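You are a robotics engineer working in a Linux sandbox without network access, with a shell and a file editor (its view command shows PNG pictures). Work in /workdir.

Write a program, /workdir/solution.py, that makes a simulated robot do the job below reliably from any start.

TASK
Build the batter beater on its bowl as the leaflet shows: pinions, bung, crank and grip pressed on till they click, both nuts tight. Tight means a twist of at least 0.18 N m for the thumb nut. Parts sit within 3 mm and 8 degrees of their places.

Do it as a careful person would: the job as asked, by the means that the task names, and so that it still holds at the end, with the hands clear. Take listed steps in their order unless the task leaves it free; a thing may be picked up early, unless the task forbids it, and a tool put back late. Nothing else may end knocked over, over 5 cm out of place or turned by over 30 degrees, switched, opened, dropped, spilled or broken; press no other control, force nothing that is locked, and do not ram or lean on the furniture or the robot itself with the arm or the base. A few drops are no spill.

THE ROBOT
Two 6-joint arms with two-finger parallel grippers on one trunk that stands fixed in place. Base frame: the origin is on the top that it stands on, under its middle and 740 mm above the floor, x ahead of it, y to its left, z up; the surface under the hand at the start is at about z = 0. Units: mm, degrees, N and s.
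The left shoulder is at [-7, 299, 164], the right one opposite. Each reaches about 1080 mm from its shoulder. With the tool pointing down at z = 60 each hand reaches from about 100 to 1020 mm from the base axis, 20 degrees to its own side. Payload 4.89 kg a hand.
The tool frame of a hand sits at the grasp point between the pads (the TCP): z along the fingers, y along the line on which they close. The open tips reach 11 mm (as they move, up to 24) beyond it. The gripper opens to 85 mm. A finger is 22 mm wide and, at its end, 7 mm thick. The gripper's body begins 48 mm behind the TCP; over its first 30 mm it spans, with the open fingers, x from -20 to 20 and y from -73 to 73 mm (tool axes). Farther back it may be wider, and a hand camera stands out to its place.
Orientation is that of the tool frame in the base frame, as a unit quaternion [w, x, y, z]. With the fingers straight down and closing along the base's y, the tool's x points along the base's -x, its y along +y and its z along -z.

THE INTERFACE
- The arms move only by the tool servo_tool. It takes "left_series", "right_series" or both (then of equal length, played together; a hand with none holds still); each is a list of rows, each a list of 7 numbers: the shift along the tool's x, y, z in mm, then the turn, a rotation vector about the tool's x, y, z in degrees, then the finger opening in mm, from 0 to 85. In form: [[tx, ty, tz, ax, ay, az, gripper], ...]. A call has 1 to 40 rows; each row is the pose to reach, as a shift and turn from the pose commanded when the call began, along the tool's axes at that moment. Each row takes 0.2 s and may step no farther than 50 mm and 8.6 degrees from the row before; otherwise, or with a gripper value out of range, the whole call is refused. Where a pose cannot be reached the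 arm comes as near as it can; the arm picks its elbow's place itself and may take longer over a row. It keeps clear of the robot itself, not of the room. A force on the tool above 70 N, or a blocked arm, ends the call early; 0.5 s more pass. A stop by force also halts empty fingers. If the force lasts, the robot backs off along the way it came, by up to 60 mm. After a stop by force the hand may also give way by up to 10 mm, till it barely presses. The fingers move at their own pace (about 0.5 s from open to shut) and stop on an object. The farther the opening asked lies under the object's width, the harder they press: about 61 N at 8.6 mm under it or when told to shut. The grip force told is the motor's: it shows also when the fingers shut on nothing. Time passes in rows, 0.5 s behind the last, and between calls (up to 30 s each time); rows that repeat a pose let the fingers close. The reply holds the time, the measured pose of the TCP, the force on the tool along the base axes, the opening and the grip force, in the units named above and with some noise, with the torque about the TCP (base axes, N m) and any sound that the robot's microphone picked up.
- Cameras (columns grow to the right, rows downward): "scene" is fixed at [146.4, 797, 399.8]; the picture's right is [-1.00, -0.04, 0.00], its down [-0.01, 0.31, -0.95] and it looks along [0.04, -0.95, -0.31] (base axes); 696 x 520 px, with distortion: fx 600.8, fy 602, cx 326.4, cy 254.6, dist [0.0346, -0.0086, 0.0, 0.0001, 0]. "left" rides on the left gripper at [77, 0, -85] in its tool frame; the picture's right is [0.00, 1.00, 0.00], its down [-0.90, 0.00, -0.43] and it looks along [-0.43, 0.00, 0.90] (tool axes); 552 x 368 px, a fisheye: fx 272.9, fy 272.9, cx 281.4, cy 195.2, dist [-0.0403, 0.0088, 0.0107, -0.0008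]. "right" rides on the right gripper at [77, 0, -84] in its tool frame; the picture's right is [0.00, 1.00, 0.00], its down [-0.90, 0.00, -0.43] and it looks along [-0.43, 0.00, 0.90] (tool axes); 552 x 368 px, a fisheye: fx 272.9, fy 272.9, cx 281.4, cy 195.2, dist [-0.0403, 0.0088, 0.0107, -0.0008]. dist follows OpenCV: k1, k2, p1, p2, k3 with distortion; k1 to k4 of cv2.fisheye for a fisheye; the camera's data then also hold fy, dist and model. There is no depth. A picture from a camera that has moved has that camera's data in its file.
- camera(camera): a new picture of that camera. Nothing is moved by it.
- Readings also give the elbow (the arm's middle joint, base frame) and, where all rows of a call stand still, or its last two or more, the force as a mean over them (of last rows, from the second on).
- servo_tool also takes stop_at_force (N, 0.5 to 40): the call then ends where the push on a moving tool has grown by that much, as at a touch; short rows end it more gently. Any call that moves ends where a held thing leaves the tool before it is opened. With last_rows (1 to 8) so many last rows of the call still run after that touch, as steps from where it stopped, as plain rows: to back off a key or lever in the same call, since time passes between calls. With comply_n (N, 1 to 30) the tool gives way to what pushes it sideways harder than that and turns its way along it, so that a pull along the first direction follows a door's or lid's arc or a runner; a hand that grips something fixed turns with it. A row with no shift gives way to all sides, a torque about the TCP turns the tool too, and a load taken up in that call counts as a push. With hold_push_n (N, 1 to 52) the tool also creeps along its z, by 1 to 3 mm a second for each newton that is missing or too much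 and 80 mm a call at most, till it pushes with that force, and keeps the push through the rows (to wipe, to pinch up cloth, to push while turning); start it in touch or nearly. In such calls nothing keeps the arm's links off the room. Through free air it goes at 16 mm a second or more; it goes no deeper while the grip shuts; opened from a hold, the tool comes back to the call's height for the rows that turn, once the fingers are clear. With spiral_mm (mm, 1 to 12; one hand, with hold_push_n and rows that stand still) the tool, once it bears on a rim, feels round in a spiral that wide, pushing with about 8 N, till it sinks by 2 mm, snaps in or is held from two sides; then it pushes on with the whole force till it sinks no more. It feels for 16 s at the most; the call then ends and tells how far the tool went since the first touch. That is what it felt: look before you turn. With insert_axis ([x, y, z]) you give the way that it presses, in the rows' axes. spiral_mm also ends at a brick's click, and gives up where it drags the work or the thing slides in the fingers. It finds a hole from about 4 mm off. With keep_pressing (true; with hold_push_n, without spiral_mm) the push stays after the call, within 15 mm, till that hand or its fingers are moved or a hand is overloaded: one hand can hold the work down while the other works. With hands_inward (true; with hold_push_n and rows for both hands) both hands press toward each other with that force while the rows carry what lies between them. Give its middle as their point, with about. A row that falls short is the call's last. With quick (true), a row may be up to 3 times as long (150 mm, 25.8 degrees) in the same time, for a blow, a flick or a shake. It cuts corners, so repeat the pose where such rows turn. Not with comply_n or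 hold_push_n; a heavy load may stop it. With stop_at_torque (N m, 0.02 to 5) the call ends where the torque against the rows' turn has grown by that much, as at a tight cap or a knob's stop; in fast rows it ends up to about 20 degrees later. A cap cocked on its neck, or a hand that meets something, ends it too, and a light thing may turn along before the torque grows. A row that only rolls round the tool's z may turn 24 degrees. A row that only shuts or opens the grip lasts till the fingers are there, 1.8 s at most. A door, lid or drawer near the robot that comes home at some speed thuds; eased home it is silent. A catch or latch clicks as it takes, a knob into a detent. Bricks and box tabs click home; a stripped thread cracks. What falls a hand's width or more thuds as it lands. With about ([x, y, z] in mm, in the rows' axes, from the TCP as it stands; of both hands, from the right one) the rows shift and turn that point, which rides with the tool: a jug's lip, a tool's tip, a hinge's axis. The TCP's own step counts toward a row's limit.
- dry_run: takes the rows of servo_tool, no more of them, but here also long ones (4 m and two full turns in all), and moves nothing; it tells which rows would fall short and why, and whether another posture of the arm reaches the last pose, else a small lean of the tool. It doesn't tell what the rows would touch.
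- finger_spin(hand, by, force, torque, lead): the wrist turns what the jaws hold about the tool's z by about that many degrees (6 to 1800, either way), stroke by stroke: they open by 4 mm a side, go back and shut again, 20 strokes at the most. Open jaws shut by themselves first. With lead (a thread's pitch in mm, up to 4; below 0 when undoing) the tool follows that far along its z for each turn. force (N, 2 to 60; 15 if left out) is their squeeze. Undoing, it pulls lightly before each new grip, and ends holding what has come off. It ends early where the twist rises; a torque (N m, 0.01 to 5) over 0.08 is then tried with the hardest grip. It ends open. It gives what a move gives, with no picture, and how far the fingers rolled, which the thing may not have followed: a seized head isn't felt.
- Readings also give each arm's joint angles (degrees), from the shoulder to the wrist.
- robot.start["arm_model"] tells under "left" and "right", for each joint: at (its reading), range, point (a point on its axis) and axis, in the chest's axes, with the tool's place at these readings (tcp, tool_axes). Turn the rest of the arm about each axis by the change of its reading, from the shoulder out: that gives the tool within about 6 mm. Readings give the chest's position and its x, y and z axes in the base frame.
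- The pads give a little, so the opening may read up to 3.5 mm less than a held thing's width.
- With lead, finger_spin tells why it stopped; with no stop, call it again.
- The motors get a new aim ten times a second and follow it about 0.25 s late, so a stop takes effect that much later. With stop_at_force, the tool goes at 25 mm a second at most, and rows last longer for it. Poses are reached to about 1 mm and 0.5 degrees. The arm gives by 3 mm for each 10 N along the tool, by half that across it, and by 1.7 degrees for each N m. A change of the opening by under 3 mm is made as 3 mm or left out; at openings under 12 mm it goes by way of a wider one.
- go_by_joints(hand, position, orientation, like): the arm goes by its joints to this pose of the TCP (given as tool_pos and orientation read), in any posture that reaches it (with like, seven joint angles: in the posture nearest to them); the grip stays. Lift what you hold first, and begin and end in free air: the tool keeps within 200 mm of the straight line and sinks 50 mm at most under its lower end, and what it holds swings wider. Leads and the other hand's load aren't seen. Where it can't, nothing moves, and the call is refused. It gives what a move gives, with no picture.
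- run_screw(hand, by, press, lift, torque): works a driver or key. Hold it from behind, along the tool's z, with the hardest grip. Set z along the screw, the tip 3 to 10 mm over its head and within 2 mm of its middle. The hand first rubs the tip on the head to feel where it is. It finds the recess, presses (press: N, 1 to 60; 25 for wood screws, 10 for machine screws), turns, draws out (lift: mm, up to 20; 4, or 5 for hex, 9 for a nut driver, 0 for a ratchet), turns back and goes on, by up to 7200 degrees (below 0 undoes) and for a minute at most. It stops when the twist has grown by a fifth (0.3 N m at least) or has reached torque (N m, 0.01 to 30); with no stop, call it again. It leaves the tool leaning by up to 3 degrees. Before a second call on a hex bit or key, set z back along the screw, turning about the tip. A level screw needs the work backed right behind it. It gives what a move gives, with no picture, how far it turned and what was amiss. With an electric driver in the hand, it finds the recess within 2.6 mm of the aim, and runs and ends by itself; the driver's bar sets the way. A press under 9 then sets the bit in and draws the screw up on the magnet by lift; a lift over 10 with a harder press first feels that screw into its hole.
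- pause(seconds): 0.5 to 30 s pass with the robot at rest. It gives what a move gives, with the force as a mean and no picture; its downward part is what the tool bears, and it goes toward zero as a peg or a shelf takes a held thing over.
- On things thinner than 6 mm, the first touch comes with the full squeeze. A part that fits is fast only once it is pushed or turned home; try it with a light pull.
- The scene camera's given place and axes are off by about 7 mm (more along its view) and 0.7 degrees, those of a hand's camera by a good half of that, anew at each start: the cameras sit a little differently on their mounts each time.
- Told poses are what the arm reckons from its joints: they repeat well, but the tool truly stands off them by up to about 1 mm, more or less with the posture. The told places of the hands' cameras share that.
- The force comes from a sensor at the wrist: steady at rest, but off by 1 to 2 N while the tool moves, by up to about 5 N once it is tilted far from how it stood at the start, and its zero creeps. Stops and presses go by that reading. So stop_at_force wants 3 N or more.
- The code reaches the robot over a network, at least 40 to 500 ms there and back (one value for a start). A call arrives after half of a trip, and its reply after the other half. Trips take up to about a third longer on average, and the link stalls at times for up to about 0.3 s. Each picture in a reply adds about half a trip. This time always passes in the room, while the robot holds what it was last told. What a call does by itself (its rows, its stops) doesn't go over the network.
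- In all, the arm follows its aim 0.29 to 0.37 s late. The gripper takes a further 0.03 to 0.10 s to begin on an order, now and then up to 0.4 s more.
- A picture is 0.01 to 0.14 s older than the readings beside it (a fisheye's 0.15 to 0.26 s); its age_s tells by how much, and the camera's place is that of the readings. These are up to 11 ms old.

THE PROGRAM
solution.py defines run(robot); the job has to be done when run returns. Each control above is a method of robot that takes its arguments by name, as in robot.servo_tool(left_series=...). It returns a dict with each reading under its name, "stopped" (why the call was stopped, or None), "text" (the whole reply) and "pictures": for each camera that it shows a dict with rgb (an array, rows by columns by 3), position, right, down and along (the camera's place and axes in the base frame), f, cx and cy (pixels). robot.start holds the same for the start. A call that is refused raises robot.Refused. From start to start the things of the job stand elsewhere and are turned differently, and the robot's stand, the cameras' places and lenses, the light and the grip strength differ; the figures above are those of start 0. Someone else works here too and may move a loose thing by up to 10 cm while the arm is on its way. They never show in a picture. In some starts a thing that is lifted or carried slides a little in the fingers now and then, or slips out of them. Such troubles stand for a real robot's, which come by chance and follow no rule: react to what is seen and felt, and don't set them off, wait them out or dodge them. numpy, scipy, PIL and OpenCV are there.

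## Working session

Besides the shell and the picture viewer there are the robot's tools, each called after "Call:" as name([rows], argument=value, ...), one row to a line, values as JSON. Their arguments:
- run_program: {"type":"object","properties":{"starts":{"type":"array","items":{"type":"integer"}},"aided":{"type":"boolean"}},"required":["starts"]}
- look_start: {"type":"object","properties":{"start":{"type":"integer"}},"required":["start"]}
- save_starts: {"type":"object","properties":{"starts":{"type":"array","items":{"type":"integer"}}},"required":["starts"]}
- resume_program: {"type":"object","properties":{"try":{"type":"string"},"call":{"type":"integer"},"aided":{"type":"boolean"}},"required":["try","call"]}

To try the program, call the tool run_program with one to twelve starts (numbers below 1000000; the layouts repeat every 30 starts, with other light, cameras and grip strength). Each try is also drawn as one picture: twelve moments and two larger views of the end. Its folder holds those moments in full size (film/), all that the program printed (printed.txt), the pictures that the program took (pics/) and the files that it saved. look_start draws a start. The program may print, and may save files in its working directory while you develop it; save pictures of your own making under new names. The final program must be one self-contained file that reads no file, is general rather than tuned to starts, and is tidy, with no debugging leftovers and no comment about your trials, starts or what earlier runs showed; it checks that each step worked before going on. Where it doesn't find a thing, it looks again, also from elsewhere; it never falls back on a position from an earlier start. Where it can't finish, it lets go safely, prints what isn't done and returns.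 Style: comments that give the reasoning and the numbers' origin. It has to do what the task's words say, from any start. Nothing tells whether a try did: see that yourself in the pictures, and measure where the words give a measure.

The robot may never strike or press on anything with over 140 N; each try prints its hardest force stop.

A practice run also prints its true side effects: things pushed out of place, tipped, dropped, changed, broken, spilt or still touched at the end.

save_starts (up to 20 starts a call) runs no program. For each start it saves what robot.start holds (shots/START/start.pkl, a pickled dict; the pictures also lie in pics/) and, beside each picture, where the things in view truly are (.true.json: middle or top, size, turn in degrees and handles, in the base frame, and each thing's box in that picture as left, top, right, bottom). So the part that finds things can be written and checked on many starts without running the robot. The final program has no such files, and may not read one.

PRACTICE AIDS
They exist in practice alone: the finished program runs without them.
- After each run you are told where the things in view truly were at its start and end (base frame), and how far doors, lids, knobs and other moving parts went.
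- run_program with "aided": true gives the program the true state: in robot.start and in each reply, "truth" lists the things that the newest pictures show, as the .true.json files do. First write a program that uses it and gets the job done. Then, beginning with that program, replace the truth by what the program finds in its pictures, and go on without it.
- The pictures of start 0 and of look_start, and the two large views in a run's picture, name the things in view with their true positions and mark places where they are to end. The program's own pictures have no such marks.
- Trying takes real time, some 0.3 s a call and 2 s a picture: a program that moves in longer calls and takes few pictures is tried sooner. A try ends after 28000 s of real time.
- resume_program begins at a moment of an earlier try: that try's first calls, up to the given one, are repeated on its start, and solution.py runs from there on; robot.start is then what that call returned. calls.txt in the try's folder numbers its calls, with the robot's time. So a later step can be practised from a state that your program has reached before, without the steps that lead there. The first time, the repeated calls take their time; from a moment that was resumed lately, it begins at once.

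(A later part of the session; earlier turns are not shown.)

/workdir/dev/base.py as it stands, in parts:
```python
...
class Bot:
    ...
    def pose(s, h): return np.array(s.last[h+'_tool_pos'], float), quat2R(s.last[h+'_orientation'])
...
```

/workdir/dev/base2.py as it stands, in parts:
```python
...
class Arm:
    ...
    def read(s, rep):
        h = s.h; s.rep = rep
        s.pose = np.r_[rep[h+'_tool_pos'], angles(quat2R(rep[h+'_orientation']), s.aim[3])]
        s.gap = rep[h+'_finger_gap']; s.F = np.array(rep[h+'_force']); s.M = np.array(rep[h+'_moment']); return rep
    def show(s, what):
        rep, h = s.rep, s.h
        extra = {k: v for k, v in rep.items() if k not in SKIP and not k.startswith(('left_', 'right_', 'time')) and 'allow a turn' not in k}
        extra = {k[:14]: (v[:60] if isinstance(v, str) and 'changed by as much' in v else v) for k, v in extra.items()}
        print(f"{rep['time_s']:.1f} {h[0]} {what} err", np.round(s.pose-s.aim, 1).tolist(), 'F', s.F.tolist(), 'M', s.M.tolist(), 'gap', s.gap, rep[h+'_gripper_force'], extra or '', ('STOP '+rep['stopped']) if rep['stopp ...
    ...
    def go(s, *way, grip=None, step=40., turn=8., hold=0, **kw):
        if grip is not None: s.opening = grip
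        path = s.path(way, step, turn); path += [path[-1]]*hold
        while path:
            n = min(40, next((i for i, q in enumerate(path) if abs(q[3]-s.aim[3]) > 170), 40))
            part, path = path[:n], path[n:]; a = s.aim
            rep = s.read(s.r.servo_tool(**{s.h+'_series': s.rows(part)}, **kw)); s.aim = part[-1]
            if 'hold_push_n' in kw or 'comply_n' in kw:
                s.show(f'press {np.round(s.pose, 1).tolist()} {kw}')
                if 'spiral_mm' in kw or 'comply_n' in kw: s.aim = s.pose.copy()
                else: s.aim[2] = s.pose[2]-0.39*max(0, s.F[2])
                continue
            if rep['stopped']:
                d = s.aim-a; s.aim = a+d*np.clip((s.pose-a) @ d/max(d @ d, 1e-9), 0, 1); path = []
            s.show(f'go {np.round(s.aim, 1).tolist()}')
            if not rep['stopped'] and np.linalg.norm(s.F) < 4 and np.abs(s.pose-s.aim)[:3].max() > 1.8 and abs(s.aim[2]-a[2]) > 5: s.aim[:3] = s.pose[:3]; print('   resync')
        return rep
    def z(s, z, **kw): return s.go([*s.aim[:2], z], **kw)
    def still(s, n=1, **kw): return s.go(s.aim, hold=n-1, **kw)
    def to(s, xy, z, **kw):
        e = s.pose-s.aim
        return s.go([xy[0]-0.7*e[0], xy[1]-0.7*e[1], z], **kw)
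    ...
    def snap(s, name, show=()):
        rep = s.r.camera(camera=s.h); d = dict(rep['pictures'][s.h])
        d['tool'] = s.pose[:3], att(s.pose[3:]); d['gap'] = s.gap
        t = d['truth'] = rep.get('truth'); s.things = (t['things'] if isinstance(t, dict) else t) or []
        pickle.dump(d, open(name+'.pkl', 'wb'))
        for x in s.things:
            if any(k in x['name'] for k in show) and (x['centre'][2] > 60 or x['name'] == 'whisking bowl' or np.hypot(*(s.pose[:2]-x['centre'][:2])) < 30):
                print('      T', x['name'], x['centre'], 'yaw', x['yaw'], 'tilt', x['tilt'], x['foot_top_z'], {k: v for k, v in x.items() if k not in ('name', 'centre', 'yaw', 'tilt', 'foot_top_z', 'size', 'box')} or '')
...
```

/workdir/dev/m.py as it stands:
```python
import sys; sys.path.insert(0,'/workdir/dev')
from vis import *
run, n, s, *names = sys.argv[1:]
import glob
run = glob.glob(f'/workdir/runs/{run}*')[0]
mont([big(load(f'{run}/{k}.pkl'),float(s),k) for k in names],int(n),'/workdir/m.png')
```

Call:
resume_program(try="runs/014_start0", call=299, aided=true)

```text
start 0: the program ran to its end; ended at 465 s after 37 calls; force stops 0; side effects: bw nut1 is still touched; picture: runs/015_start0/film.png
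truly, at the start (base frame, mm): whisking bowl middle [153.0, -13.0, 44.0], turned -88.0 degrees; wire whisk head middle [192.0, 245.0, 64.0], turned -90.0 degrees; wire whisk head middle [192.0, 155.0, 64.0], turned -90.0 degrees; gear deck middle [52.0, 200.0, 39.0], turned -90.0 degrees; bridge post middle [121.0, -164.0, 24.0], turned -90.0 degrees; bridge post middle [121.0, -230.0, 24.0], turned -90.0 degrees; gear washer middle [121.0, -296.0, 15.0], turned -90.0 degrees; drive gear middle [188.0, -168.0, 38.0], turned -90.0 degrees; gear bridge middle [262.0, 200.0, 15.0], turned 0.0 degrees; small pinion middle [63.0, -164.0, 15.0], turned -90.0 degrees; thumb nut middle [5.0, -296.0, 17.0], turned -90.0 degrees; small pinion middle [63.0, -230.0, 15.0], turned -90.0 degrees; thumb nut middle [63.0, -296.0, 17.0], turned -90.0 degrees; beater crank middle [258.0, -204.0, 22.0], turned -90.0 degrees; crank grip middle [185.0, -238.0, 27.0], turned -90.0 degrees; filler bung middle [185.0, -298.0, 19.0], turned -90.0 degrees
truly, at the end (base frame, mm): whisking bowl middle [155.0, -14.0, 44.0], turned -88.0 degrees; wire whisk head middle [155.0, 20.0, 59.0], turned -87.0 degrees; wire whisk head middle [157.0, -48.0, 59.0], turned -88.0 degrees; gear deck middle [156.0, -15.0, 109.0], turned -88.0 degrees; beater bush middle [155.0, 19.0, 95.0], turned -87.0 degrees; bridge post middle [202.0, -13.0, 107.0], turned -177.0 degrees; bridge post middle [110.0, -17.0, 107.0], turned 180.0 degrees; drive gear middle [156.0, -15.0, 130.0], turned -88.0 degrees; gear bridge middle [156.0, -15.0, 125.0], turned -88.0 degrees; small pinion middle [155.0, 19.0, 107.0], turned -87.0 degrees; thumb nut middle [5.0, -296.0, 17.0], turned -90.0 degrees; small pinion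 middle [157.0, -48.0, 107.0], turned -88.0 degrees; thumb nut middle [202.0, -13.0, 142.0], turned -87.0 degrees; beater crank middle [258.0, -204.0, 22.0], turned -90.0 degrees; crank grip middle [185.0, -238.0, 27.0], turned -90.0 degrees; filler bung middle [118.0, -49.0, 96.0], turned -88.0 degrees
 0 [120.0, 129.0] 
443.2 l go [63.0, -292.2, 111.7, -90.0, 9.0, 0.0] err [0.2, -0.4, -1.1, 0.2, -0.2, -0.1] F [0.0, -0.3, 1.0] M [0.06, 0.02, 0.01] gap 42.0 0.0  
      T thumb nut [63.0, -296.0, 17.0] yaw -90.0 tilt 0 [10.0, 24.0] 
445.1 l go [62.9, -292.0, 66.7, -90.0, 9.0, 0.0] err [0.3, -0.0, -1.1, 0.2, -0.2, -0.1] F [0.1, -0.6, 0.6] M [0.1, 0.02, -0.02] gap 42.0 0.0  
446.6 l go [62.8, -292.2, 36.7, -90.0, 9.0, 0.0] err [0.4, 0.2, -0.7, 0.2, -0.2, -0.1] F [0.0, -0.4, 1.1] M [0.07, 0.0, -0.01] gap 42.0 0.2  
448.6 l go [62.8, -292.2, 36.7, -90.0, 9.0, 0.0] err [0.4, 0.3, -0.7, 0.2, -0.2, -0.1] F [-0.3, -0.3, 1.4] M [0.09, -0.04, 0.0] gap 24.8 61.1  
      T thumb nut [63.0, -296.0, 17.0] yaw -90.0 tilt 0 [10.0, 24.0] 
450.5 l go [62.8, -292.2, 56.7, -90.0, 9.0, 0.0] err [0.4, 0.4, -0.5, 0.2, -0.2, -0.0] F [0.0, -0.5, -0.1] M [0.1, 0.01, 0.01] gap 24.8 60.9  
452.4 l go [62.8, -292.2, 220.0, -90.0, 9.0, 0.0] err [0.5, 0.3, -0.4, 0.2, -0.2, -0.1] F [0.0, -0.6, 0.2] M [0.09, 0.01, 0.0] gap 24.8 60.7  
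      T thumb nut [63.0, -296.0, 200.0] yaw -90.0 tilt 0 [193.0, 208.0] 
455.7 l go [201.7, -8.5, 194.0, -87.0, 9.0, 0.0] err [0.2, 0.3, 0.3, 0.0, -0.2, -0.2] F [-0.3, -0.4, 0.8] M [0.07, -0.03, 0.0] gap 24.8 60.9  
      T gear deck [156.0, -15.0, 109.0] yaw -87.0 tilt 0 [80.0, 138.0] 
      T thumb nut [202.0, -12.0, 175.0] yaw -87.0 tilt 0 [168.0, 182.0] 
457.6 l go [201.6, -8.7, 176.0, -87.0, 9.0, 0.0] err [-0.1, 0.3, -0.3, -0.1, -0.2, -0.2] F [0.1, -0.7, 0.8] M [0.12, 0.02, 0.01] gap 24.8 60.6  
458.9 l go [201.8, -8.7, 167.0, -87.0, 9.0, 0.0] err [-0.1, 0.4, 0.2, -0.1, -0.2, -0.2] F [0.0, -0.7, 0.7] M [0.12, 0.04, 0.0] gap 24.8 60.7  
      T gear deck [156.0, -15.0, 109.0] yaw -87.0 tilt 0 [80.0, 138.0] 
      T thumb nut [202.0, -12.0, 148.0] yaw -87.0 tilt 0 [141.0, 155.0] 
461.5 l go [201.8, -8.7, 160.9, -87.0, 9.0, 0.0] err [0.0, 0.2, 0.0, -0.1, -0.1, -0.2] F [0.2, -0.5, 1.1] M [0.04, 0.06, -0.03] gap 24.8 60.6 {'stopped in row': 'the force on the tool changed by as much as was asked; the c'} 
   bottom at [201.9 -12.6 134.9] seat 129
      T gear deck [156.0, -15.0, 109.0] yaw -88.0 tilt 0 [80.0, 138.0] 
      T thumb nut [202.0, -13.0, 142.0] yaw -87.0 tilt 0 [135.0, 149.0] 
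463.9 l press [201.8, -8.6, 160.9, -87.1, 8.9, -0.2] {'hold_push_n': 10} err [0.0, 0.1, 0.0, -0.1, -0.1, -0.2] F [-1.1, 1.3, 10.5] M [0.09, 0.08, -0.03] gap 24.8 60.9  
   bottom at [201.9 -12.7 134.9]
      T thumb nut [202.0, -13.0, 142.0] yaw -87.0 tilt 0 [135.0, 149.0]
```

```bash
cd /workdir && cat runs/015_start0/printed.txt | cut -c1-235 | sed -e 's/the force on the tool changed.*//' | head -42; tail -8 runs/015_start0/calls.txt; python3 dev/m.py 015 3 1 bridge_hover bridge_shut bridge_over bridge_near bridge_in bridge_done nut0_shut nut0_over nut0_a
```

```text
413.2 l go [262.0, 200.0, 110.5, -90.0, 0.0, 0.0] err [-1.0, 0.5, 0.7, 0.2, -0.0, -0.3] F [-0.1, -0.5, 0.6] M [0.08, -0.02, 0.01] gap 42.0 0.0  
      T gear bridge [262.0, 200.0, 15.0] yaw 0.0 tilt 0 [10.0, 19.0] 
415.1 l go [262.7, 199.6, 65.5, -90.0, 0.0, 0.0] err [-1.4, 0.7, 0.1, 0.1, -0.1, -0.1] F [0.2, -0.8, 0.8] M [0.1, 0.04, 0.01] gap 42.0 0.1  
416.6 l go [263.0, 199.5, 35.5, -90.0, 0.0, 0.0] err [-1.1, 0.5, 0.4, 0.1, -0.1, -0.1] F [-0.2, -0.8, 0.9] M [0.13, -0.04, 0.0] gap 42.0 0.2  
418.8 l go [263.0, 199.5, 35.5, -90.0, 0.0, 0.0] err [-1.1, 0.5, 0.6, 0.1, -0.2, 0.0] F [0.1, -0.8, 0.7] M [0.13, 0.01, 0.0] gap 26.0 60.7  
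      T gear bridge [262.0, 200.0, 15.0] yaw 0.0 tilt 0 [10.0, 19.0] 
420.7 l go [263.0, 199.5, 55.5, -90.0, 0.0, 0.0] err [-1.4, 0.7, 0.1, 0.1, -0.2, 0.0] F [0.2, -0.6, -0.1] M [0.08, 0.03, 0.0] gap 26.0 60.7  
422.6 l go [263.0, 199.5, 220.0, -90.0, 0.0, 0.0] err [-0.9, 0.8, 0.4, 0.1, -0.1, -0.1] F [-0.2, -0.8, 0.0] M [0.09, -0.05, -0.02] gap 26.0 60.8  
      T gear bridge [262.0, 200.0, 199.0] yaw 0.0 tilt 0 [194.0, 203.0] 
426.5 l go [155.7, -14.6, 214.1, -177.4, 0.0, 0.0] err [-0.3, -0.2, 0.1, 0.1, -0.0, 0.0] F [0.2, -0.5, 0.5] M [0.06, 0.05, -0.01] gap 26.0 60.8  
      T gear deck [156.0, -15.0, 109.0] yaw -87.0 tilt 0 [80.0, 138.0] 
      T gear bridge [155.0, -14.0, 193.0] yaw -87.0 tilt 0 [188.0, 197.0] 
428.3 l go [156.2, -14.9, 196.1, -177.4, 0.0, 0.0] err [0.2, 0.3, 0.3, 0.1, -0.1, 0.0] F [0.1, -0.8, 1.0] M [0.1, -0.01, -0.01] gap 26.0 60.5  
429.7 l go [155.9, -15.2, 187.1, -177.4, 0.0, 0.0] err [-0.5, 0.1, -0.5, 0.1, -0.0, 0.0] F [0.0, -0.8, 0.7] M [0.14, -0.01, 0.01] gap 26.0 60.7  
      T gear deck [156.0, -15.0, 109.0] yaw -87.0 tilt 0 [80.0, 138.0] 
      T gear bridge [156.0, -15.0, 165.0] yaw -87.0 tilt 0 [161.0, 170.0] 
435.6 l go [155.9, -15.2, 146.2, -177.4, 0.0, 0.0] err [-0.1, 0.2, 0.0, 0.1, -0.1, 0.0] F [0.1, -1.1, 1.3] M [0.15, -0.02, 0.0] gap 26.0 60.5 {'stopped in row': '
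   bottom at [155.9 -15.  120.1] seat 120
      T gear deck [156.0, -15.0, 109.0] yaw -87.0 tilt 0 [80.0, 138.0] 
      T gear bridge [156.0, -15.0, 125.0] yaw -87.0 tilt 0 [120.0, 129.0] 
437.4 l go [155.9, -15.2, 146.2, -177.4, 0.0, 0.0] err [-0.2, 0.2, -0.1, 0.1, -0.1, 0.0] F [0.2, -0.9, 0.9] M [0.13, 0.02, -0.01] gap 32.0 0.0  
438.8 l go [155.9, -15.2, 216.2, -177.4, 0.0, 0.0] err [-0.2, 0.4, 0.1, 0.1, -0.1, 0.1] F [-0.2, -0.6, 0.1] M [0.09, -0.03, -0.01] gap 32.0 0.1  
      T gear deck [156.0, -15.0, 109.0] yaw -87.0 tilt 0 [80.0, 138.0] 
      T gear bridge [156.0, -15.0, 125.0] yaw -87.0 tilt 0 [120.0, 129.0] 
443.2 l go [63.0, -292.2, 111.7, -90.0, 9.0, 0.0] err [0.2, -0.4, -1.1, 0.2, -0.2, -0.1] F [0.0, -0.3, 1.0] M [0.06, 0.02, 0.01] gap 42.0 0.0  
      T thumb nut [63.0, -296.0, 17.0] yaw -90.0 tilt 0 [10.0, 24.0] 
445.1 l go [62.9, -292.0, 66.7, -90.0, 9.0, 0.0] err [0.3, -0.0, -1.1, 0.2, -0.2, -0.1] F [0.1, -0.6, 0.6] M [0.1, 0.02, -0.02] gap 42.0 0.0  
446.6 l go [62.8, -292.2, 36.7, -90.0, 9.0, 0.0] err [0.4, 0.2, -0.7, 0.2, -0.2, -0.1] F [0.0, -0.4, 1.1] M [0.07, 0.0, -0.01] gap 42.0 0.2  
448.6 l go [62.8, -292.2, 36.7, -90.0, 9.0, 0.0] err [0.4, 0.3, -0.7, 0.2, -0.2, -0.1] F [-0.3, -0.3, 1.4] M [0.09, -0.04, 0.0] gap 24.8 61.1  
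      T thumb nut [63.0, -296.0, 17.0] yaw -90.0 tilt 0 [10.0, 24.0] 
450.5 l go [62.8, -292.2, 56.7, -90.0, 9.0, 0.0] err [0.4, 0.4, -0.5, 0.2, -0.2, -0.0] F [0.0, -0.5, -0.1] M [0.1, 0.01, 0.01] gap 24.8 60.9  
452.4 l go [62.8, -292.2, 220.0, -90.0, 9.0, 0.0] err [0.5, 0.3, -0.4, 0.2, -0.2, -0.1] F [0.0, -0.6, 0.2] M [0.09, 0.01, 0.0] gap 24.8 60.7  
      T thumb nut [63.0, -296.0, 200.0] yaw -90.0 tilt 0 [193.0, 208.0] 
455.7 l go [201.7, -8.5, 194.0, -87.0, 9.0, 0.0] err [0.2, 0.3, 0.3, 0.0, -0.2, -0.2] F [-0.3, -0.4, 0.8] M [0.07, -0.03, 0.0] gap 24.8 60.9  
      T gear deck [156.0, -15.0, 109.0] yaw -87.0 tilt 0 [80.0, 138.0] 
      T thumb nut [202.0, -12.0, 175.0] yaw -87.0 tilt 0 [168.0, 182.0] 
457.6 l go [201.6, -8.7, 176.0, -87.0, 9.0, 0.0] err [-0.1, 0.3, -0.3, -0.1, -0.2, -0.2] F [0.1, -0.7, 0.8] M [0.12, 0.02, 0.01] gap 24.8 60.6  
458.9 l go [201.8, -8.7, 167.0, -87.0, 9.0, 0.0] err [-0.1, 0.4, 0.2, -0.1, -0.2, -0.2] F [0.0, -0.7, 0.7] M [0.12, 0.04, 0.0] gap 24.8 60.7  
      T gear deck [156.0, -15.0, 109.0] yaw -87.0 tilt 0 [80.0, 138.0] 
      T thumb nut [202.0, -12.0, 148.0] yaw -87.0 tilt 0 [141.0, 155.0] 
461.5 l go [201.8, -8.7, 160.9, -87.0, 9.0, 0.0] err [0.0, 0.2, 0.0, -0.1, -0.1, -0.2] F [0.2, -0.5, 1.1] M [0.04, 0.06, -0.03] gap 24.8 60.6 {'stopped in row': '
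   bottom at [201.9 -12.6 134.9] seat 129
329 456.0 s camera
330 457.6 s servo_tool
331 458.9 s servo_tool
332 459.2 s camera
333 461.5 s servo_tool
334 461.8 s camera
335 463.9 s servo_tool
336 464.2 s camera
```

View /workdir/m.png

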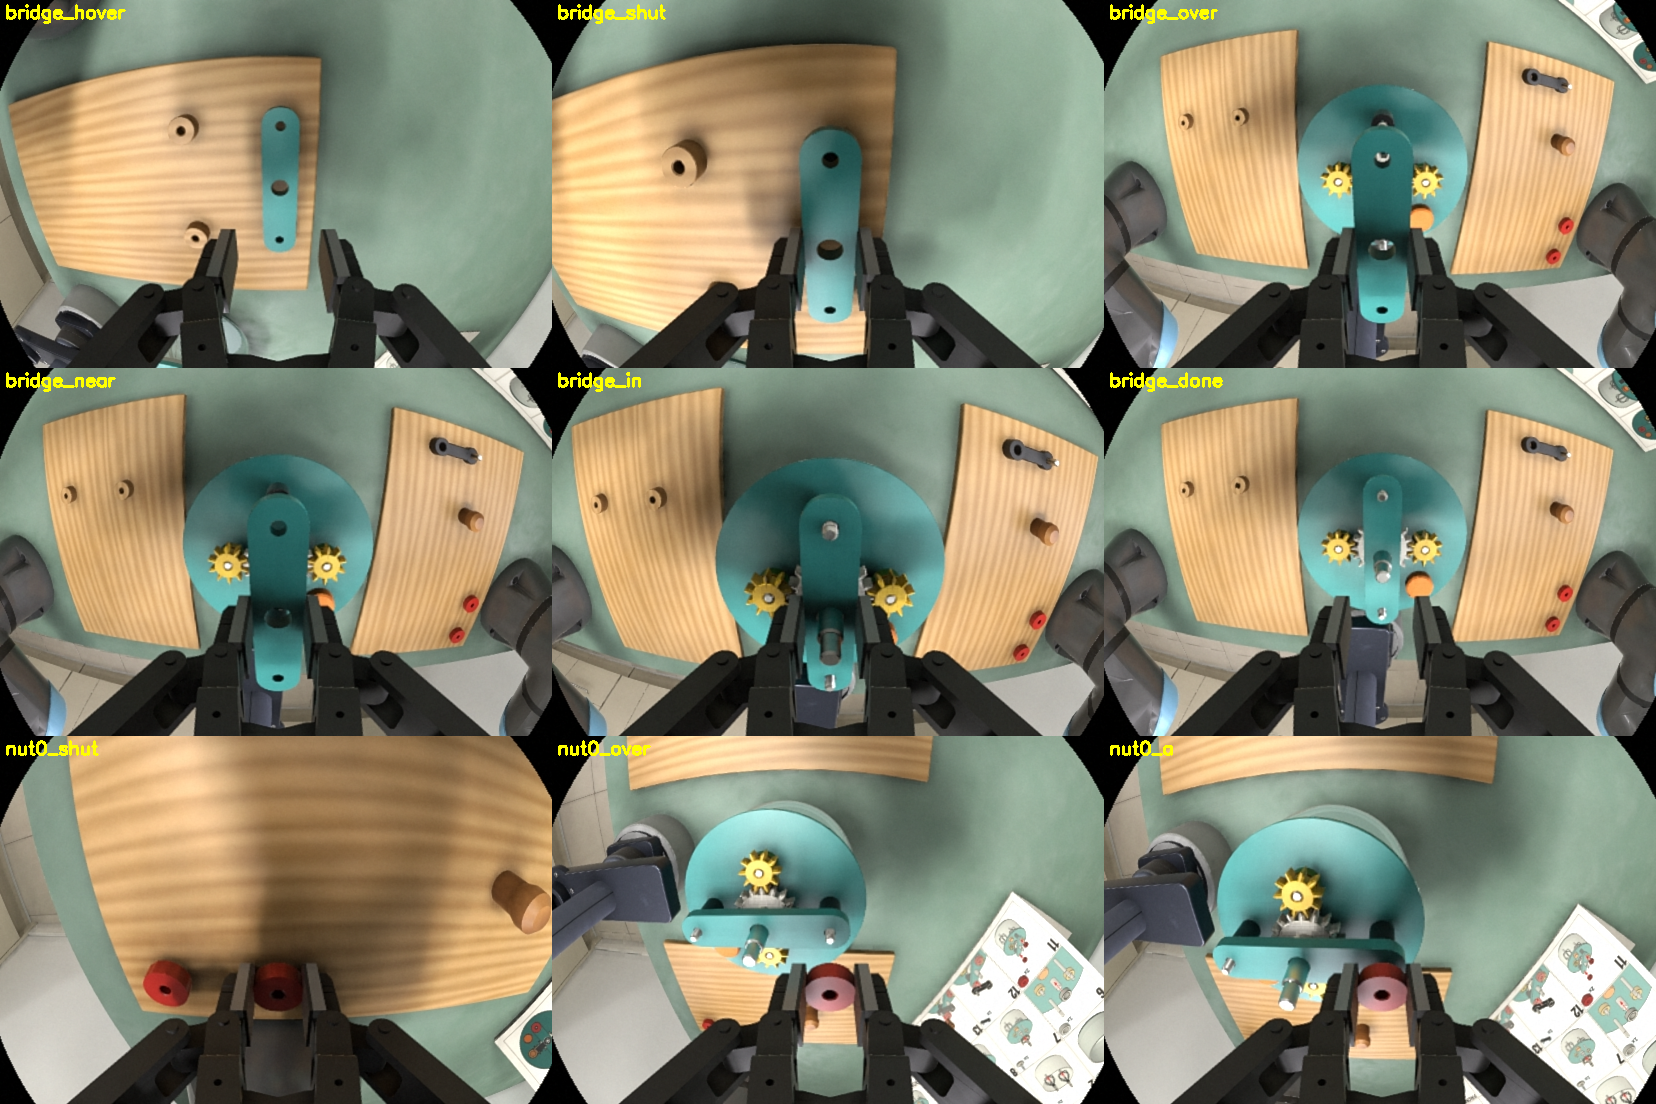

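```bash
cd /workdir && cat > dev/a3.py <<'E'
def run(robot):
    l = Arm(robot, 'left', -90); l.aim[3:] = -87, 9, 0; l.aim[2] -= 4
    l.z(l.aim[2]+3.5); l.still(grip=34); l.z(200); l.snap('n_free', ['nut'])
    N = np.array([201.9, -12.7])
    l.go([*N, 190, -60, 0, 0]); l.to(N, 175); l.to(N, 161.5, step=8); l.still(grip=0); l.snap('n_regrip', ['nut'])
    for k in range(5):
        for yaw in (-150, -240):
            rep = l.go([*l.aim[:3], yaw], turn=20, hold_push_n=5, stop_at_torque=0.25)
            if rep['stopped']: break
        l.snap('n_t%d' % k, ['nut', 'deck', 'bowl'])
        if rep['stopped']: break
        l.aim[2] = l.pose[2]
        l.still(grip=33); l.go([*l.aim[:3], -60], turn=20); l.still(grip=0)
    print(rep['text'])
E
cat dev/base2.py dev/aid.py dev/a3.py > solution.py
```

```text
(no output)
```

Call:
resume_program(try="runs/015_start0", call=336, aided=true)

```text
start 0: the program ran to its end; ended at 531 s after 44 calls; force stops 0; side effects: bw nut1 is still touched; picture: runs/016_start0/film.png
truly, at the start (base frame, mm): whisking bowl middle [153.0, -13.0, 44.0], turned -88.0 degrees; wire whisk head middle [192.0, 245.0, 64.0], turned -90.0 degrees; wire whisk head middle [192.0, 155.0, 64.0], turned -90.0 degrees; gear deck middle [52.0, 200.0, 39.0], turned -90.0 degrees; bridge post middle [121.0, -164.0, 24.0], turned -90.0 degrees; bridge post middle [121.0, -230.0, 24.0], turned -90.0 degrees; gear washer middle [121.0, -296.0, 15.0], turned -90.0 degrees; drive gear middle [188.0, -168.0, 38.0], turned -90.0 degrees; gear bridge middle [262.0, 200.0, 15.0], turned 0.0 degrees; small pinion middle [63.0, -164.0, 15.0], turned -90.0 degrees; thumb nut middle [5.0, -296.0, 17.0], turned -90.0 degrees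; small pinion middle [63.0, -230.0, 15.0], turned -90.0 degrees; thumb nut middle [63.0, -296.0, 17.0], turned -90.0 degrees; beater crank middle [258.0, -204.0, 22.0], turned -90.0 degrees; crank grip middle [185.0, -238.0, 27.0], turned -90.0 degrees; filler bung middle [185.0, -298.0, 19.0], turned -90.0 degrees
truly, at the end (base frame, mm): whisking bowl middle [156.0, -14.0, 44.0], turned -88.0 degrees; wire whisk head middle [155.0, 20.0, 59.0], turned -87.0 degrees; wire whisk head middle [157.0, -48.0, 59.0], turned -89.0 degrees; gear deck middle [156.0, -15.0, 109.0], turned -88.0 degrees; beater bush middle [155.0, 19.0, 95.0], turned -88.0 degrees; bridge post middle [202.0, -13.0, 107.0], turned -178.0 degrees; beater bush middle [157.0, -48.0, 95.0], turned -89.0 degrees; bridge post middle [110.0, -16.0, 107.0], turned 179.0 degrees; drive gear middle [156.0, -15.0, 130.0], turned -88.0 degrees; gear bridge middle [156.0, -15.0, 124.0], turned -88.0 degrees; small pinion middle [155.0, 20.0, 107.0], turned -87.0 degrees; thumb nut middle [5.0, -296.0, 17.0], turned -90.0 degrees; small pinion middle [157.0, -48.0, 107.0], turned -88.0 degrees; thumb nut middle [202.0, -13.0, 139.0], turned 102.0 degrees; beater crank middle [258.0, -204.0, 22.0], turned -90.0 degrees; crank grip middle [185.0, -238.0, 27.0], turned -90.0 degrees
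.6, 155.7, -240.0, 0.0, 0.0] err [0.3, -0.7, -0.1, 10.1, -0.0, 0.1] F [-0.3, -0.7, 0.6] M [0.1, -0.04, -0.02] gap 32.8 0.0  
517.7 l go [201.7, -12.6, 155.7, -80.0, 0.0, 0.0] err [0.2, -0.7, -1.7, 10.1, -0.1, -0.1] F [-0.3, -0.9, 0.4] M [0.11, -0.05, 0.03] gap 32.8 0.0  
518.9 l go [201.7, -12.6, 155.7, -60.0, 0.0, 0.0] err [0.3, -0.7, -1.7, 10.1, -0.1, -0.2] F [0.1, -0.5, 0.4] M [0.08, 0.02, 0.03] gap 32.8 0.1  
520.2 l go [201.7, -12.6, 155.7, -60.0, 0.0, 0.0] err [0.3, -0.7, -1.6, 9.9, 0.0, -0.1] F [0.4, -0.6, 0.6] M [0.08, 0.02, 0.03] gap 25.2 60.7  
522.2 l press [202.0, -13.4, 153.8, -140.1, 0.1, -0.1] {'hold_push_n': 5, 'stop_at_torque': 0.25} err [0.3, -0.8, -1.9, 9.9, 0.1, -0.1] F [-0.5, 0.7, 5.7] M [0.07, 0.0, 0.03] gap 25.2 61.0  
524.1 l press [202.0, -13.4, 153.5, -230.1, -0.0, 0.0] {'hold_push_n': 5, 'stop_at_torque': 0.25} err [0.3, -0.8, 1.9, 9.9, -0.0, 0.0] F [-0.2, -0.2, 3.5] M [0.12, 0.02, 0.03] gap 25.2 60.4  
      T whisking bowl [156.0, -14.0, 44.0] yaw -88.0 tilt 0 [0.0, 88.0] 
      T gear deck [156.0, -15.0, 109.0] yaw -88.0 tilt 0 [80.0, 138.0] 
      T thumb nut [202.0, -13.0, 139.0] yaw 102.0 tilt 0 [132.0, 146.0] 
526.0 l go [201.7, -12.6, 153.5, -240.0, 0.0, 0.0] err [0.5, -0.8, -1.1, 9.8, -0.0, 0.0] F [-0.2, -0.6, 0.7] M [0.08, -0.01, 0.0] gap 32.8 0.0  
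528.7 l go [201.7, -12.6, 153.5, -80.0, 0.0, 0.0] err [0.5, -0.8, -1.1, 10.1, 0.1, 0.1] F [0.0, -0.7, 0.5] M [0.11, 0.0, 0.0] gap 32.8 0.1  
530.0 l go [201.7, -12.6, 153.5, -60.0, 0.0, 0.0] err [0.5, -0.8, -1.2, 10.1, 0.1, 0.2] F [-0.2, -0.8, 0.3] M [0.11, -0.01, 0.01] gap 32.8 0.1  
531.3 l go [201.7, -12.6, 153.5, -60.0, 0.0, 0.0] err [0.5, -0.8, -0.6, 10.1, 0.1, 0.2] F [-0.1, -0.6, 2.1] M [0.07, 0.02, 0.03] gap 25.2 60.9  
time_s: 524.1
left_tool_pos: [202.0, -13.4, 153.5]
left_orientation: [0.0, 0.906, -0.423, 0.0]
left_force: [-0.2, -0.2, 3.5]
left_moment: [0.12, 0.02, 0.03]
left_finger_gap: 25.2
left_gripper_force: 60.4
left_joint angles: [54.8, -0.7, 0.0, 120.2, 119.5, 90.0, -175.3]
left_elbow: [51.1, 419.9, 589.1]
right_tool_pos: [-128.9, -236.8, 681.9]
right_orientation: [-0.002, -0.706, 0.708, 0.0]
right_force: [-1.4, -0.7, 0.2]
right_moment: [0.11, -0.19, 0.0]
right_finger_gap: 25.7
right_gripper_force: 0.2
right_joint angles: [105.1, -9.1, 0.0, 38.7, 29.5, 89.8, 15.2]
right_elbow: [70.9, -487.0, 583.9]
left joints allow a turn about the tool's z of: [0.0, -350.0]
chest position: [-0.0, -0.2, 164.0]
chest axes: [[1.0, 0.0, 0.0], [0.0, 1.0, 0.0], [0.0, 0.0, 1.0]]
```

```bash
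cd /workdir && cat runs/016_start0/printed.txt | cut -c1-275 | sed -e 's/the force on the tool changed.*//' | head -32; head -350 runs/016_start0/calls.txt | tail -14
```

```text
465.6 l go [201.8, -8.7, 160.6, -87.0, 9.0, 0.0] err [0.0, 0.0, 0.5, -0.1, -0.1, -0.2] F [0.0, -0.4, 1.1] M [0.05, 0.04, -0.04] gap 24.8 60.4  
466.9 l go [201.8, -8.7, 160.6, -87.0, 9.0, 0.0] err [0.0, 0.0, 0.5, 0.4, -0.2, -0.2] F [0.0, -0.4, 0.7] M [0.07, 0.01, 0.0] gap 34.3 0.1  
468.1 l go [201.8, -8.7, 200.0, -87.0, 9.0, 0.0] err [-0.2, -0.1, -0.1, 0.4, -0.2, -0.2] F [-0.2, -0.2, 0.4] M [0.03, -0.05, 0.0] gap 34.3 0.1  
      T thumb nut [202.0, -13.0, 142.0] yaw -87.0 tilt 0 [135.0, 149.0] 
470.3 l go [201.9, -12.7, 190.0, -60.0, 0.0, 0.0] err [-0.2, 0.1, -0.2, 0.3, -0.3, -0.0] F [-0.3, -0.9, 0.8] M [0.15, -0.04, 0.02] gap 34.3 0.0  
471.5 l go [202.0, -12.8, 175.0, -60.0, 0.0, 0.0] err [0.3, -0.1, 0.3, 0.2, -0.3, -0.0] F [-0.2, -0.7, 0.9] M [0.1, -0.03, 0.01] gap 34.3 0.1  
472.8 l go [201.7, -12.6, 161.5, -60.0, 0.0, 0.0] err [0.5, -0.7, 0.5, 0.2, -0.3, -0.0] F [0.2, -1.0, 0.9] M [0.13, 0.02, -0.02] gap 34.3 0.1  
474.2 l go [201.7, -12.6, 161.5, -60.0, 0.0, 0.0] err [0.4, -0.5, 0.6, 0.2, -0.3, -0.0] F [0.1, -0.1, 1.5] M [0.09, 0.04, -0.01] gap 25.7 61.1  
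      T thumb nut [202.0, -13.0, 142.0] yaw -87.0 tilt 0 [135.0, 149.0] 
476.7 l press [201.7, -13.1, 161.9, -149.7, -0.1, -0.1] {'hold_push_n': 5, 'stop_at_torque': 0.25} err [-0.0, -0.5, 0.4, 0.3, -0.1, -0.1] F [-0.7, -0.2, 3.4] M [0.13, 0.02, 0.01] gap 25.7 60.9  
478.6 l press [201.9, -12.7, 161.6, -230.2, -0.1, -0.0] {'hold_push_n': 5, 'stop_at_torque': 0.25} err [0.2, -0.1, 1.0, 9.8, -0.1, -0.0] F [0.2, 0.0, 4.0] M [0.13, 0.05, 0.03] gap 25.7 60.9 {'left hand out ': 'row 5 (row 5: joint 6 at its end (1 is at the shoulder); short by
      T whisking bowl [156.0, -14.0, 44.0] yaw -88.0 tilt 0 [0.0, 88.0] 
      T gear deck [156.0, -15.0, 109.0] yaw -88.0 tilt 0 [80.0, 138.0] 
      T thumb nut [202.0, -13.0, 141.0] yaw 103.0 tilt 0 [134.0, 148.0] 
480.4 l go [201.7, -12.6, 161.6, -240.0, 0.0, 0.0] err [0.3, 0.0, -1.1, 9.8, -0.1, -0.0] F [0.2, -0.8, 0.9] M [0.12, 0.01, 0.0] gap 33.2 0.1  
483.1 l go [201.7, -12.6, 161.6, -80.0, 0.0, 0.0] err [0.4, -0.1, -1.0, 10.2, -0.1, 0.1] F [0.3, -0.5, 0.7] M [0.06, 0.03, 0.01] gap 33.2 0.2  
484.2 l go [201.7, -12.6, 161.6, -60.0, 0.0, 0.0] err [0.4, -0.1, -1.1, 10.1, -0.0, 0.1] F [-0.1, -1.0, 0.6] M [0.13, -0.02, 0.0] gap 33.2 0.0  
485.6 l go [201.7, -12.6, 161.6, -60.0, 0.0, 0.0] err [0.4, -0.1, -1.0, 9.9, -0.0, 0.1] F [0.2, -1.0, 1.0] M [0.14, -0.01, -0.01] gap 25.7 60.8  
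487.7 l press [202.3, -12.7, 160.3, -140.1, 0.0, 0.1] {'hold_push_n': 5, 'stop_at_torque': 0.25} err [0.6, -0.1, -1.3, 9.9, 0.0, 0.1] F [0.0, -0.1, 6.0] M [0.14, 0.05, 0.02] gap 25.7 61.1  
489.7 l press [201.9, -13.1, 160.1, -229.8, -0.0, 0.1] {'hold_push_n': 5, 'stop_at_torque': 0.25} err [0.2, -0.5, 2.1, 10.2, -0.0, 0.1] F [-0.2, -0.1, 6.4] M [0.18, 0.02, 0.0] gap 25.7 61.0  
      T whisking bowl [156.0, -14.0, 44.0] yaw -88.0 tilt 0 [0.0, 88.0] 
      T gear deck [156.0, -15.0, 109.0] yaw -88.0 tilt 0 [80.0, 138.0] 
      T thumb nut [202.0, -13.0, 141.0] yaw -77.0 tilt 0 [134.0, 148.0] 
492.0 l go [201.7, -12.6, 160.1, -240.0, 0.0, 0.0] err [0.2, -0.5, 0.0, 10.2, -0.0, 0.1] F [0.0, -0.9, 0.8] M [0.14, 0.0, -0.02] gap 33.2 0.2  
494.6 l go [201.7, -12.6, 160.1, -80.0, 0.0, 0.0] err [0.3, -0.6, -1.4, 10.0, -0.1, -0.1] F [-0.1, -0.8, 1.1] M [0.1, -0.02, -0.02] gap 33.2 0.1  
495.7 l go [201.7, -12.6, 160.1, -60.0, 0.0, 0.0] err [0.2, -0.5, -1.7, 9.9, -0.2, -0.1] F [0.2, -1.0, 0.3] M [0.13, 0.03, -0.01] gap 33.2 0.1  
497.1 l go [201.7, -12.6, 160.1, -60.0, 0.0, 0.0] err [0.2, -0.5, -1.5, 9.9, -0.1, -0.0] F [0.4, -0.8, 0.7] M [0.1, 0.02, -0.02] gap 25.7 60.6  
499.0 l press [202.1, -13.1, 158.3, -140.2, -0.0, -0.1] {'hold_push_n': 5, 'stop_at_torque': 0.25} err [0.4, -0.5, -1.8, 9.8, -0.0, -0.1] F [-0.2, -0.7, 3.1] M [0.16, 0.01, 0.02] gap 25.7 60.5  
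501.0 l press [202.0, -13.2, 158.0, -230.2, -0.1, -0.0] {'hold_push_n': 5, 'stop_at_torque': 0.25} err [0.3, -0.6, 0.9, 9.8, -0.1, -0.0] F [-0.6, -0.3, 6.4] M [0.12, 0.0, -0.01] gap 25.7 60.9  
      T whisking bowl [156.0, -14.0, 44.0] yaw -88.0 tilt 0 [0.0, 88.0] 
      T gear deck [156.0, -15.0, 109.0] yaw -88.0 tilt 0 [80.0, 138.0] 
      T thumb nut [202.0, -13.0, 140.0] yaw 102.0 tilt 0 [133.0, 147.0] 
337 465.6 s servo_tool
338 466.9 s servo_tool
339 468.1 s servo_tool
340 468.4 s camera
341 470.3 s servo_tool
342 471.5 s servo_tool
343 472.8 s servo_tool
344 474.2 s servo_tool
345 474.6 s camera
346 476.7 s servo_tool
347 478.6 s servo_tool
348 478.9 s camera
349 480.4 s servo_tool
350 483.1 s servo_tool
```

```bash
cd /workdir && cat > dev/a3.py <<'E'
def spin(l, **kw):
    rep = l.read(l.r.finger_spin(hand=l.h, **kw)); l.aim = l.pose.copy(); l.opening = l.gap
    l.show(f'spin {kw} {np.round(l.pose, 1).tolist()}'); print(rep['text'][rep['text'].find('chest axes'):], rep[l.h+'_joint angles']); return rep
def run(robot):
    l = Arm(robot, 'left', -60)
    spin(l, by=1080, force=15, torque=0.25, lead=1.25); l.snap('s0', ['nut', 'deck', 'bowl'])
    spin(l, by=1080, force=15, torque=0.25, lead=1.25); l.snap('s1', ['nut', 'deck', 'bowl'])
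    spin(l, by=180, force=15, torque=0.25, lead=1.25); l.snap('s2', ['nut', 'deck', 'bowl'])
E
cat dev/base2.py dev/aid.py dev/a3.py > solution.py
```

```text
(no output)
```

Call:
resume_program(try="runs/016_start0", call=345, aided=true)

```text
start 0: the program ran to its end; ended at 620 s after 6 calls; force stops 0; side effects: none; picture: runs/017_start0/film.png
truly, at the start (base frame, mm): whisking bowl middle [153.0, -13.0, 44.0], turned -88.0 degrees; wire whisk head middle [192.0, 245.0, 64.0], turned -90.0 degrees; wire whisk head middle [192.0, 155.0, 64.0], turned -90.0 degrees; gear deck middle [52.0, 200.0, 39.0], turned -90.0 degrees; bridge post middle [121.0, -164.0, 24.0], turned -90.0 degrees; bridge post middle [121.0, -230.0, 24.0], turned -90.0 degrees; gear washer middle [121.0, -296.0, 15.0], turned -90.0 degrees; drive gear middle [188.0, -168.0, 38.0], turned -90.0 degrees; gear bridge middle [262.0, 200.0, 15.0], turned 0.0 degrees; small pinion middle [63.0, -164.0, 15.0], turned -90.0 degrees; thumb nut middle [5.0, -296.0, 17.0], turned -90.0 degrees; small pinion middle [63.0, -230.0, 15.0], turned -90.0 degrees; thumb nut middle [63.0, -296.0, 17.0], turned -90.0 degrees; beater crank middle [258.0, -204.0, 22.0], turned -90.0 degrees; crank grip middle [185.0, -238.0, 27.0], turned -90.0 degrees; filler bung middle [185.0, -298.0, 19.0], turned -90.0 degrees
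truly, at the end (base frame, mm): whisking bowl middle [155.0, -13.0, 44.0], turned -87.0 degrees; wire whisk head middle [154.0, 21.0, 59.0], turned -86.0 degrees; wire whisk head middle [156.0, -47.0, 59.0], turned -88.0 degrees; gear deck middle [155.0, -13.0, 109.0], turned -90.0 degrees; beater bush middle [155.0, 21.0, 95.0], turned -90.0 degrees; bridge post middle [201.0, -13.0, 107.0], turned -179.0 degrees; beater bush middle [155.0, -48.0, 95.0], turned -92.0 degrees; bridge post middle [109.0, -13.0, 107.0], turned 178.0 degrees; drive gear middle [155.0, -14.0, 130.0], turned -91.0 degrees; gear bridge middle [155.0, -13.0, 125.0], turned -90.0 degrees; small pinion middle [155.0, 21.0, 107.0], turned -86.0 degrees; thumb nut middle [5.0, -296.0, 17.0], turned -90.0 degrees; small pinion middle [155.0, -47.0, 107.0], turned -88.0 degrees; thumb nut middle [201.0, -13.0, 136.0], turned -59.0 degrees; beater crank middle [258.0, -204.0, 22.0], turned -90.0 degrees; crank grip middle [185.0, -238.0, 27.0], turned -90.0 degrees
539.4 l spin {'by': 1080, 'force': 15, 'torque': 0.25, 'lead': 1.25} [200.5, -11.4, 159.5, -209.3, 0.0, -0.1] err [0.0, 0.0, 0.0, 0.0, 0.0, 0.0] F [-0.1, -0.6, 0.1] M [0.07, -0.03, -0.01] gap 38.1 0.1 {'fingers rolled': 1050.0, 'strokes': 7} 
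chest axes: [[1.0, 0.0, 0.0], [0.0, 1.0, 0.0], [0.0, 0.0, 1.0]]
fingers rolled: 1050.0
strokes: 7 [54.9, -1.4, 0.0, 120.0, 118.5, 90.1, -154.4]
      T whisking bowl [155.0, -13.0, 44.0] yaw -87.0 tilt 0 [0.0, 88.0] 
      T gear deck [155.0, -13.0, 109.0] yaw -88.0 tilt 0 [80.0, 138.0] 
      T thumb nut [201.0, -11.0, 139.0] yaw -57.0 tilt 0 [132.0, 146.0] 
601.5 l spin {'by': 1080, 'force': 15, 'torque': 0.25, 'lead': 1.25} [200.8, -12.5, 157.7, -209.7, -0.9, -0.0] err [0.0, 0.0, 0.0, 0.0, 0.0, 0.0] F [0.4, -0.4, 0.2] M [0.06, 0.07, -0.01] gap 38.1 0.2 {'fingers rolled': 900.0, 'strokes': 6} 
chest axes: [[1.0, 0.0, 0.0], [0.0, 1.0, 0.0], [0.0, 0.0, 1.0]]
fingers rolled: 900.0
strokes: 6 [55.0, -1.5, 0.0, 120.6, 119.9, 90.3, -154.5]
      T whisking bowl [155.0, -13.0, 44.0] yaw -87.0 tilt 0 [0.0, 88.0] 
      T gear deck [155.0, -13.0, 109.0] yaw -89.0 tilt 0 [80.0, 138.0] 
      T thumb nut [201.0, -12.0, 137.0] yaw 122.0 tilt 0 [130.0, 144.0] 
619.3 l spin {'by': 180, 'force': 15, 'torque': 0.25, 'lead': 1.25} [200.2, -12.4, 156.9, -209.3, -0.9, -0.1] err [0.0, 0.0, 0.0, 0.0, 0.0, 0.0] F [-0.2, -0.5, 0.4] M [0.08, -0.05, 0.0] gap 38.1 0.1 {'fingers rolled': 180.0, 'strokes': 2} 
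chest axes: [[1.0, 0.0, 0.0], [0.0, 1.0, 0.0], [0.0, 0.0, 1.0]]
fingers rolled: 180.0
strokes: 2 [55.2, -1.4, 0.0, 120.6, 119.9, 90.5, -154.1]
      T whisking bowl [155.0, -13.0, 44.0] yaw -87.0 tilt 0 [0.0, 88.0] 
      T gear deck [155.0, -13.0, 109.0] yaw -90.0 tilt 0 [80.0, 138.0] 
      T thumb nut [201.0, -13.0, 136.0] yaw -59.0 tilt 0 [129.0, 143.0]
```

```bash
cd /workdir && tail -2 runs/017_start0/calls.txt && cat > dev/a3.py <<'E'
def run(robot):
    l = Arm(robot, 'left', -200); l.aim[4:] = 0, 0
    l.go([201, -13, 156, -60], turn=20); l.still(grip=0)
    l.still(5, hold_push_n=18)
    for k in range(16):
        l.aim[2] = l.pose[2]
        rep = l.go([*l.aim[:3], l.aim[3]-8], turn=4, hold=1, hold_push_n=18)
        if k % 2: l.snap('s', ['nut', 'deck', 'bowl'])
        if abs(l.M[2]) > 1.0 or 'heard' in rep: break
E
sed -i 's/else: s.aim\[2\] = s.pose\[2\]-0.39\*max(0, s.F\[2\])/else: s.aim[2] = s.pose[2]-0.39*max(0, s.F[2])/' dev/base2.py; cat dev/base2.py dev/aid.py dev/a3.py > solution.py
```

```text
350 619.3 s finger_spin
351 619.6 s camera
```

Call:
resume_program(try="runs/017_start0", call=351, aided=true)

```text
start 0: the program ran to its end; ended at 655 s after 27 calls; force stops 0; side effects: bw nut1 is still touched; picture: runs/018_start0/film.png
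truly, at the start (base frame, mm): whisking bowl middle [153.0, -13.0, 44.0], turned -88.0 degrees; wire whisk head middle [192.0, 245.0, 64.0], turned -90.0 degrees; wire whisk head middle [192.0, 155.0, 64.0], turned -90.0 degrees; gear deck middle [52.0, 200.0, 39.0], turned -90.0 degrees; bridge post middle [121.0, -164.0, 24.0], turned -90.0 degrees; bridge post middle [121.0, -230.0, 24.0], turned -90.0 degrees; gear washer middle [121.0, -296.0, 15.0], turned -90.0 degrees; drive gear middle [188.0, -168.0, 38.0], turned -90.0 degrees; gear bridge middle [262.0, 200.0, 15.0], turned 0.0 degrees; small pinion middle [63.0, -164.0, 15.0], turned -90.0 degrees; thumb nut middle [5.0, -296.0, 17.0], turned -90.0 degrees; small pinion middle [63.0, -230.0, 15.0], turned -90.0 degrees; thumb nut middle [63.0, -296.0, 17.0], turned -90.0 degrees; beater crank middle [258.0, -204.0, 22.0], turned -90.0 degrees; crank grip middle [185.0, -238.0, 27.0], turned -90.0 degrees; filler bung middle [185.0, -298.0, 19.0], turned -90.0 degrees
truly, at the end (base frame, mm): whisking bowl middle [182.0, 26.0, 44.0], turned -152.0 degrees; wire whisk head middle [213.0, 42.0, 59.0], turned -151.0 degrees; wire whisk head middle [152.0, 11.0, 59.0], turned -152.0 degrees; gear deck middle [183.0, 27.0, 109.0], turned -155.0 degrees; beater bush middle [213.0, 41.0, 95.0], turned -155.0 degrees; bridge post middle [202.0, -15.0, 106.0], turned 115.0 degrees; beater bush middle [152.0, 12.0, 95.0], turned -157.0 degrees; bridge post middle [164.0, 69.0, 107.0], turned 112.0 degrees; gear washer middle [183.0, 27.0, 98.0], turned 169.0 degrees; drive gear middle [183.0, 27.0, 130.0], turned -156.0 degrees; gear bridge middle [183.0, 27.0, 124.0], turned -156.0 degrees; small pinion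 middle [213.0, 41.0, 107.0], turned -151.0 degrees; thumb nut middle [5.0, -296.0, 17.0], turned -90.0 degrees; small pinion middle [152.0, 12.0, 107.0], turned -152.0 degrees; thumb nut middle [202.0, -15.0, 136.0], turned 174.0 degrees; beater crank middle [258.0, -204.0, 22.0], turned -90.0 degrees
2.0, -0.3, 20.3] M [0.24, 0.12, 0.29] gap 24.8 60.5  
      T whisking bowl [157.0, -7.0, 44.0] yaw -97.0 tilt 0 [0.0, 88.0] 
      T gear deck [157.0, -6.0, 109.0] yaw -100.0 tilt 0 [80.0, 138.0] 
      T thumb nut [202.0, -15.0, 136.0] yaw -122.0 tilt 0 [129.0, 143.0] 
641.8 l press [201.8, -14.7, 155.6, -131.3, 0.2, 0.9] {'hold_push_n': 18} err [0.8, -1.7, 0.0, 0.7, 0.2, 0.9] F [0.9, -2.3, 19.5] M [0.02, 0.14, 0.33] gap 24.8 60.6  
643.3 l press [201.6, -14.3, 155.6, -139.4, -0.0, 0.9] {'hold_push_n': 18} err [0.6, -1.3, 0.0, 0.6, -0.0, 0.9] F [-0.7, -0.2, 20.5] M [0.27, 0.14, 0.37] gap 24.8 60.5  
      T whisking bowl [160.0, 4.0, 44.0] yaw -111.0 tilt 0 [0.0, 88.0] 
      T gear deck [160.0, 5.0, 109.0] yaw -115.0 tilt 0 [80.0, 138.0] 
      T thumb nut [202.0, -14.0, 136.0] yaw -138.0 tilt 0 [129.0, 143.0] 
645.4 l press [201.7, -14.5, 155.5, -147.4, -0.1, 0.9] {'hold_push_n': 18} err [0.7, -1.5, -0.1, 0.6, -0.1, 0.9] F [-0.3, -3.2, 17.2] M [0.05, 0.07, 0.29] gap 24.8 60.6  
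647.0 l press [201.4, -14.4, 155.5, -155.9, -0.3, 0.9] {'hold_push_n': 18} err [0.4, -1.4, 0.0, 0.1, -0.3, 0.9] F [-2.9, -0.4, 20.5] M [0.3, 0.09, 0.23] gap 24.8 60.4  
      T whisking bowl [166.0, 15.0, 44.0] yaw -126.0 tilt 0 [0.0, 88.0] 
      T gear deck [166.0, 15.0, 109.0] yaw -130.0 tilt 0 [80.0, 138.0] 
      T thumb nut [202.0, -15.0, 136.0] yaw -154.0 tilt 0 [129.0, 143.0] 
649.0 l press [201.8, -14.9, 155.5, -163.4, -0.4, 0.7] {'hold_push_n': 18} err [0.8, -1.9, 0.0, 0.6, -0.4, 0.7] F [0.7, -1.3, 17.5] M [0.0, 0.08, 0.42] gap 24.8 60.3  
650.6 l press [201.4, -14.6, 155.4, -171.3, -0.5, 0.8] {'hold_push_n': 18} err [0.4, -1.6, -0.1, 0.7, -0.5, 0.8] F [-2.9, -2.7, 20.2] M [0.02, 0.06, 0.47] gap 24.8 60.9  
      T whisking bowl [172.0, 20.0, 44.0] yaw -137.0 tilt 0 [0.0, 88.0] 
      T gear deck [172.0, 21.0, 109.0] yaw -141.0 tilt 0 [80.0, 138.0] 
      T thumb nut [202.0, -15.0, 136.0] yaw -170.0 tilt 0 [129.0, 143.0] 
652.6 l press [201.6, -14.8, 155.4, -179.3, -0.7, 0.7] {'hold_push_n': 18} err [0.6, -1.8, 0.0, 0.7, -0.7, 0.7] F [0.0, -2.0, 19.5] M [0.02, 0.11, 0.42] gap 24.8 61.0  
654.2 l press [201.7, -14.9, 155.4, -187.4, -0.8, 0.6] {'hold_push_n': 18} err [0.7, -1.9, 0.0, 0.6, -0.8, 0.6] F [0.8, -1.8, 16.9] M [-0.01, 0.06, 0.39] gap 24.8 60.9  
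      T whisking bowl [182.0, 26.0, 44.0] yaw -152.0 tilt 0 [0.0, 88.0] 
      T gear deck [183.0, 27.0, 109.0] yaw -155.0 tilt 0 [80.0, 138.0] 
      T thumb nut [202.0, -15.0, 136.0] yaw 174.0 tilt 0 [129.0, 143.0]
```

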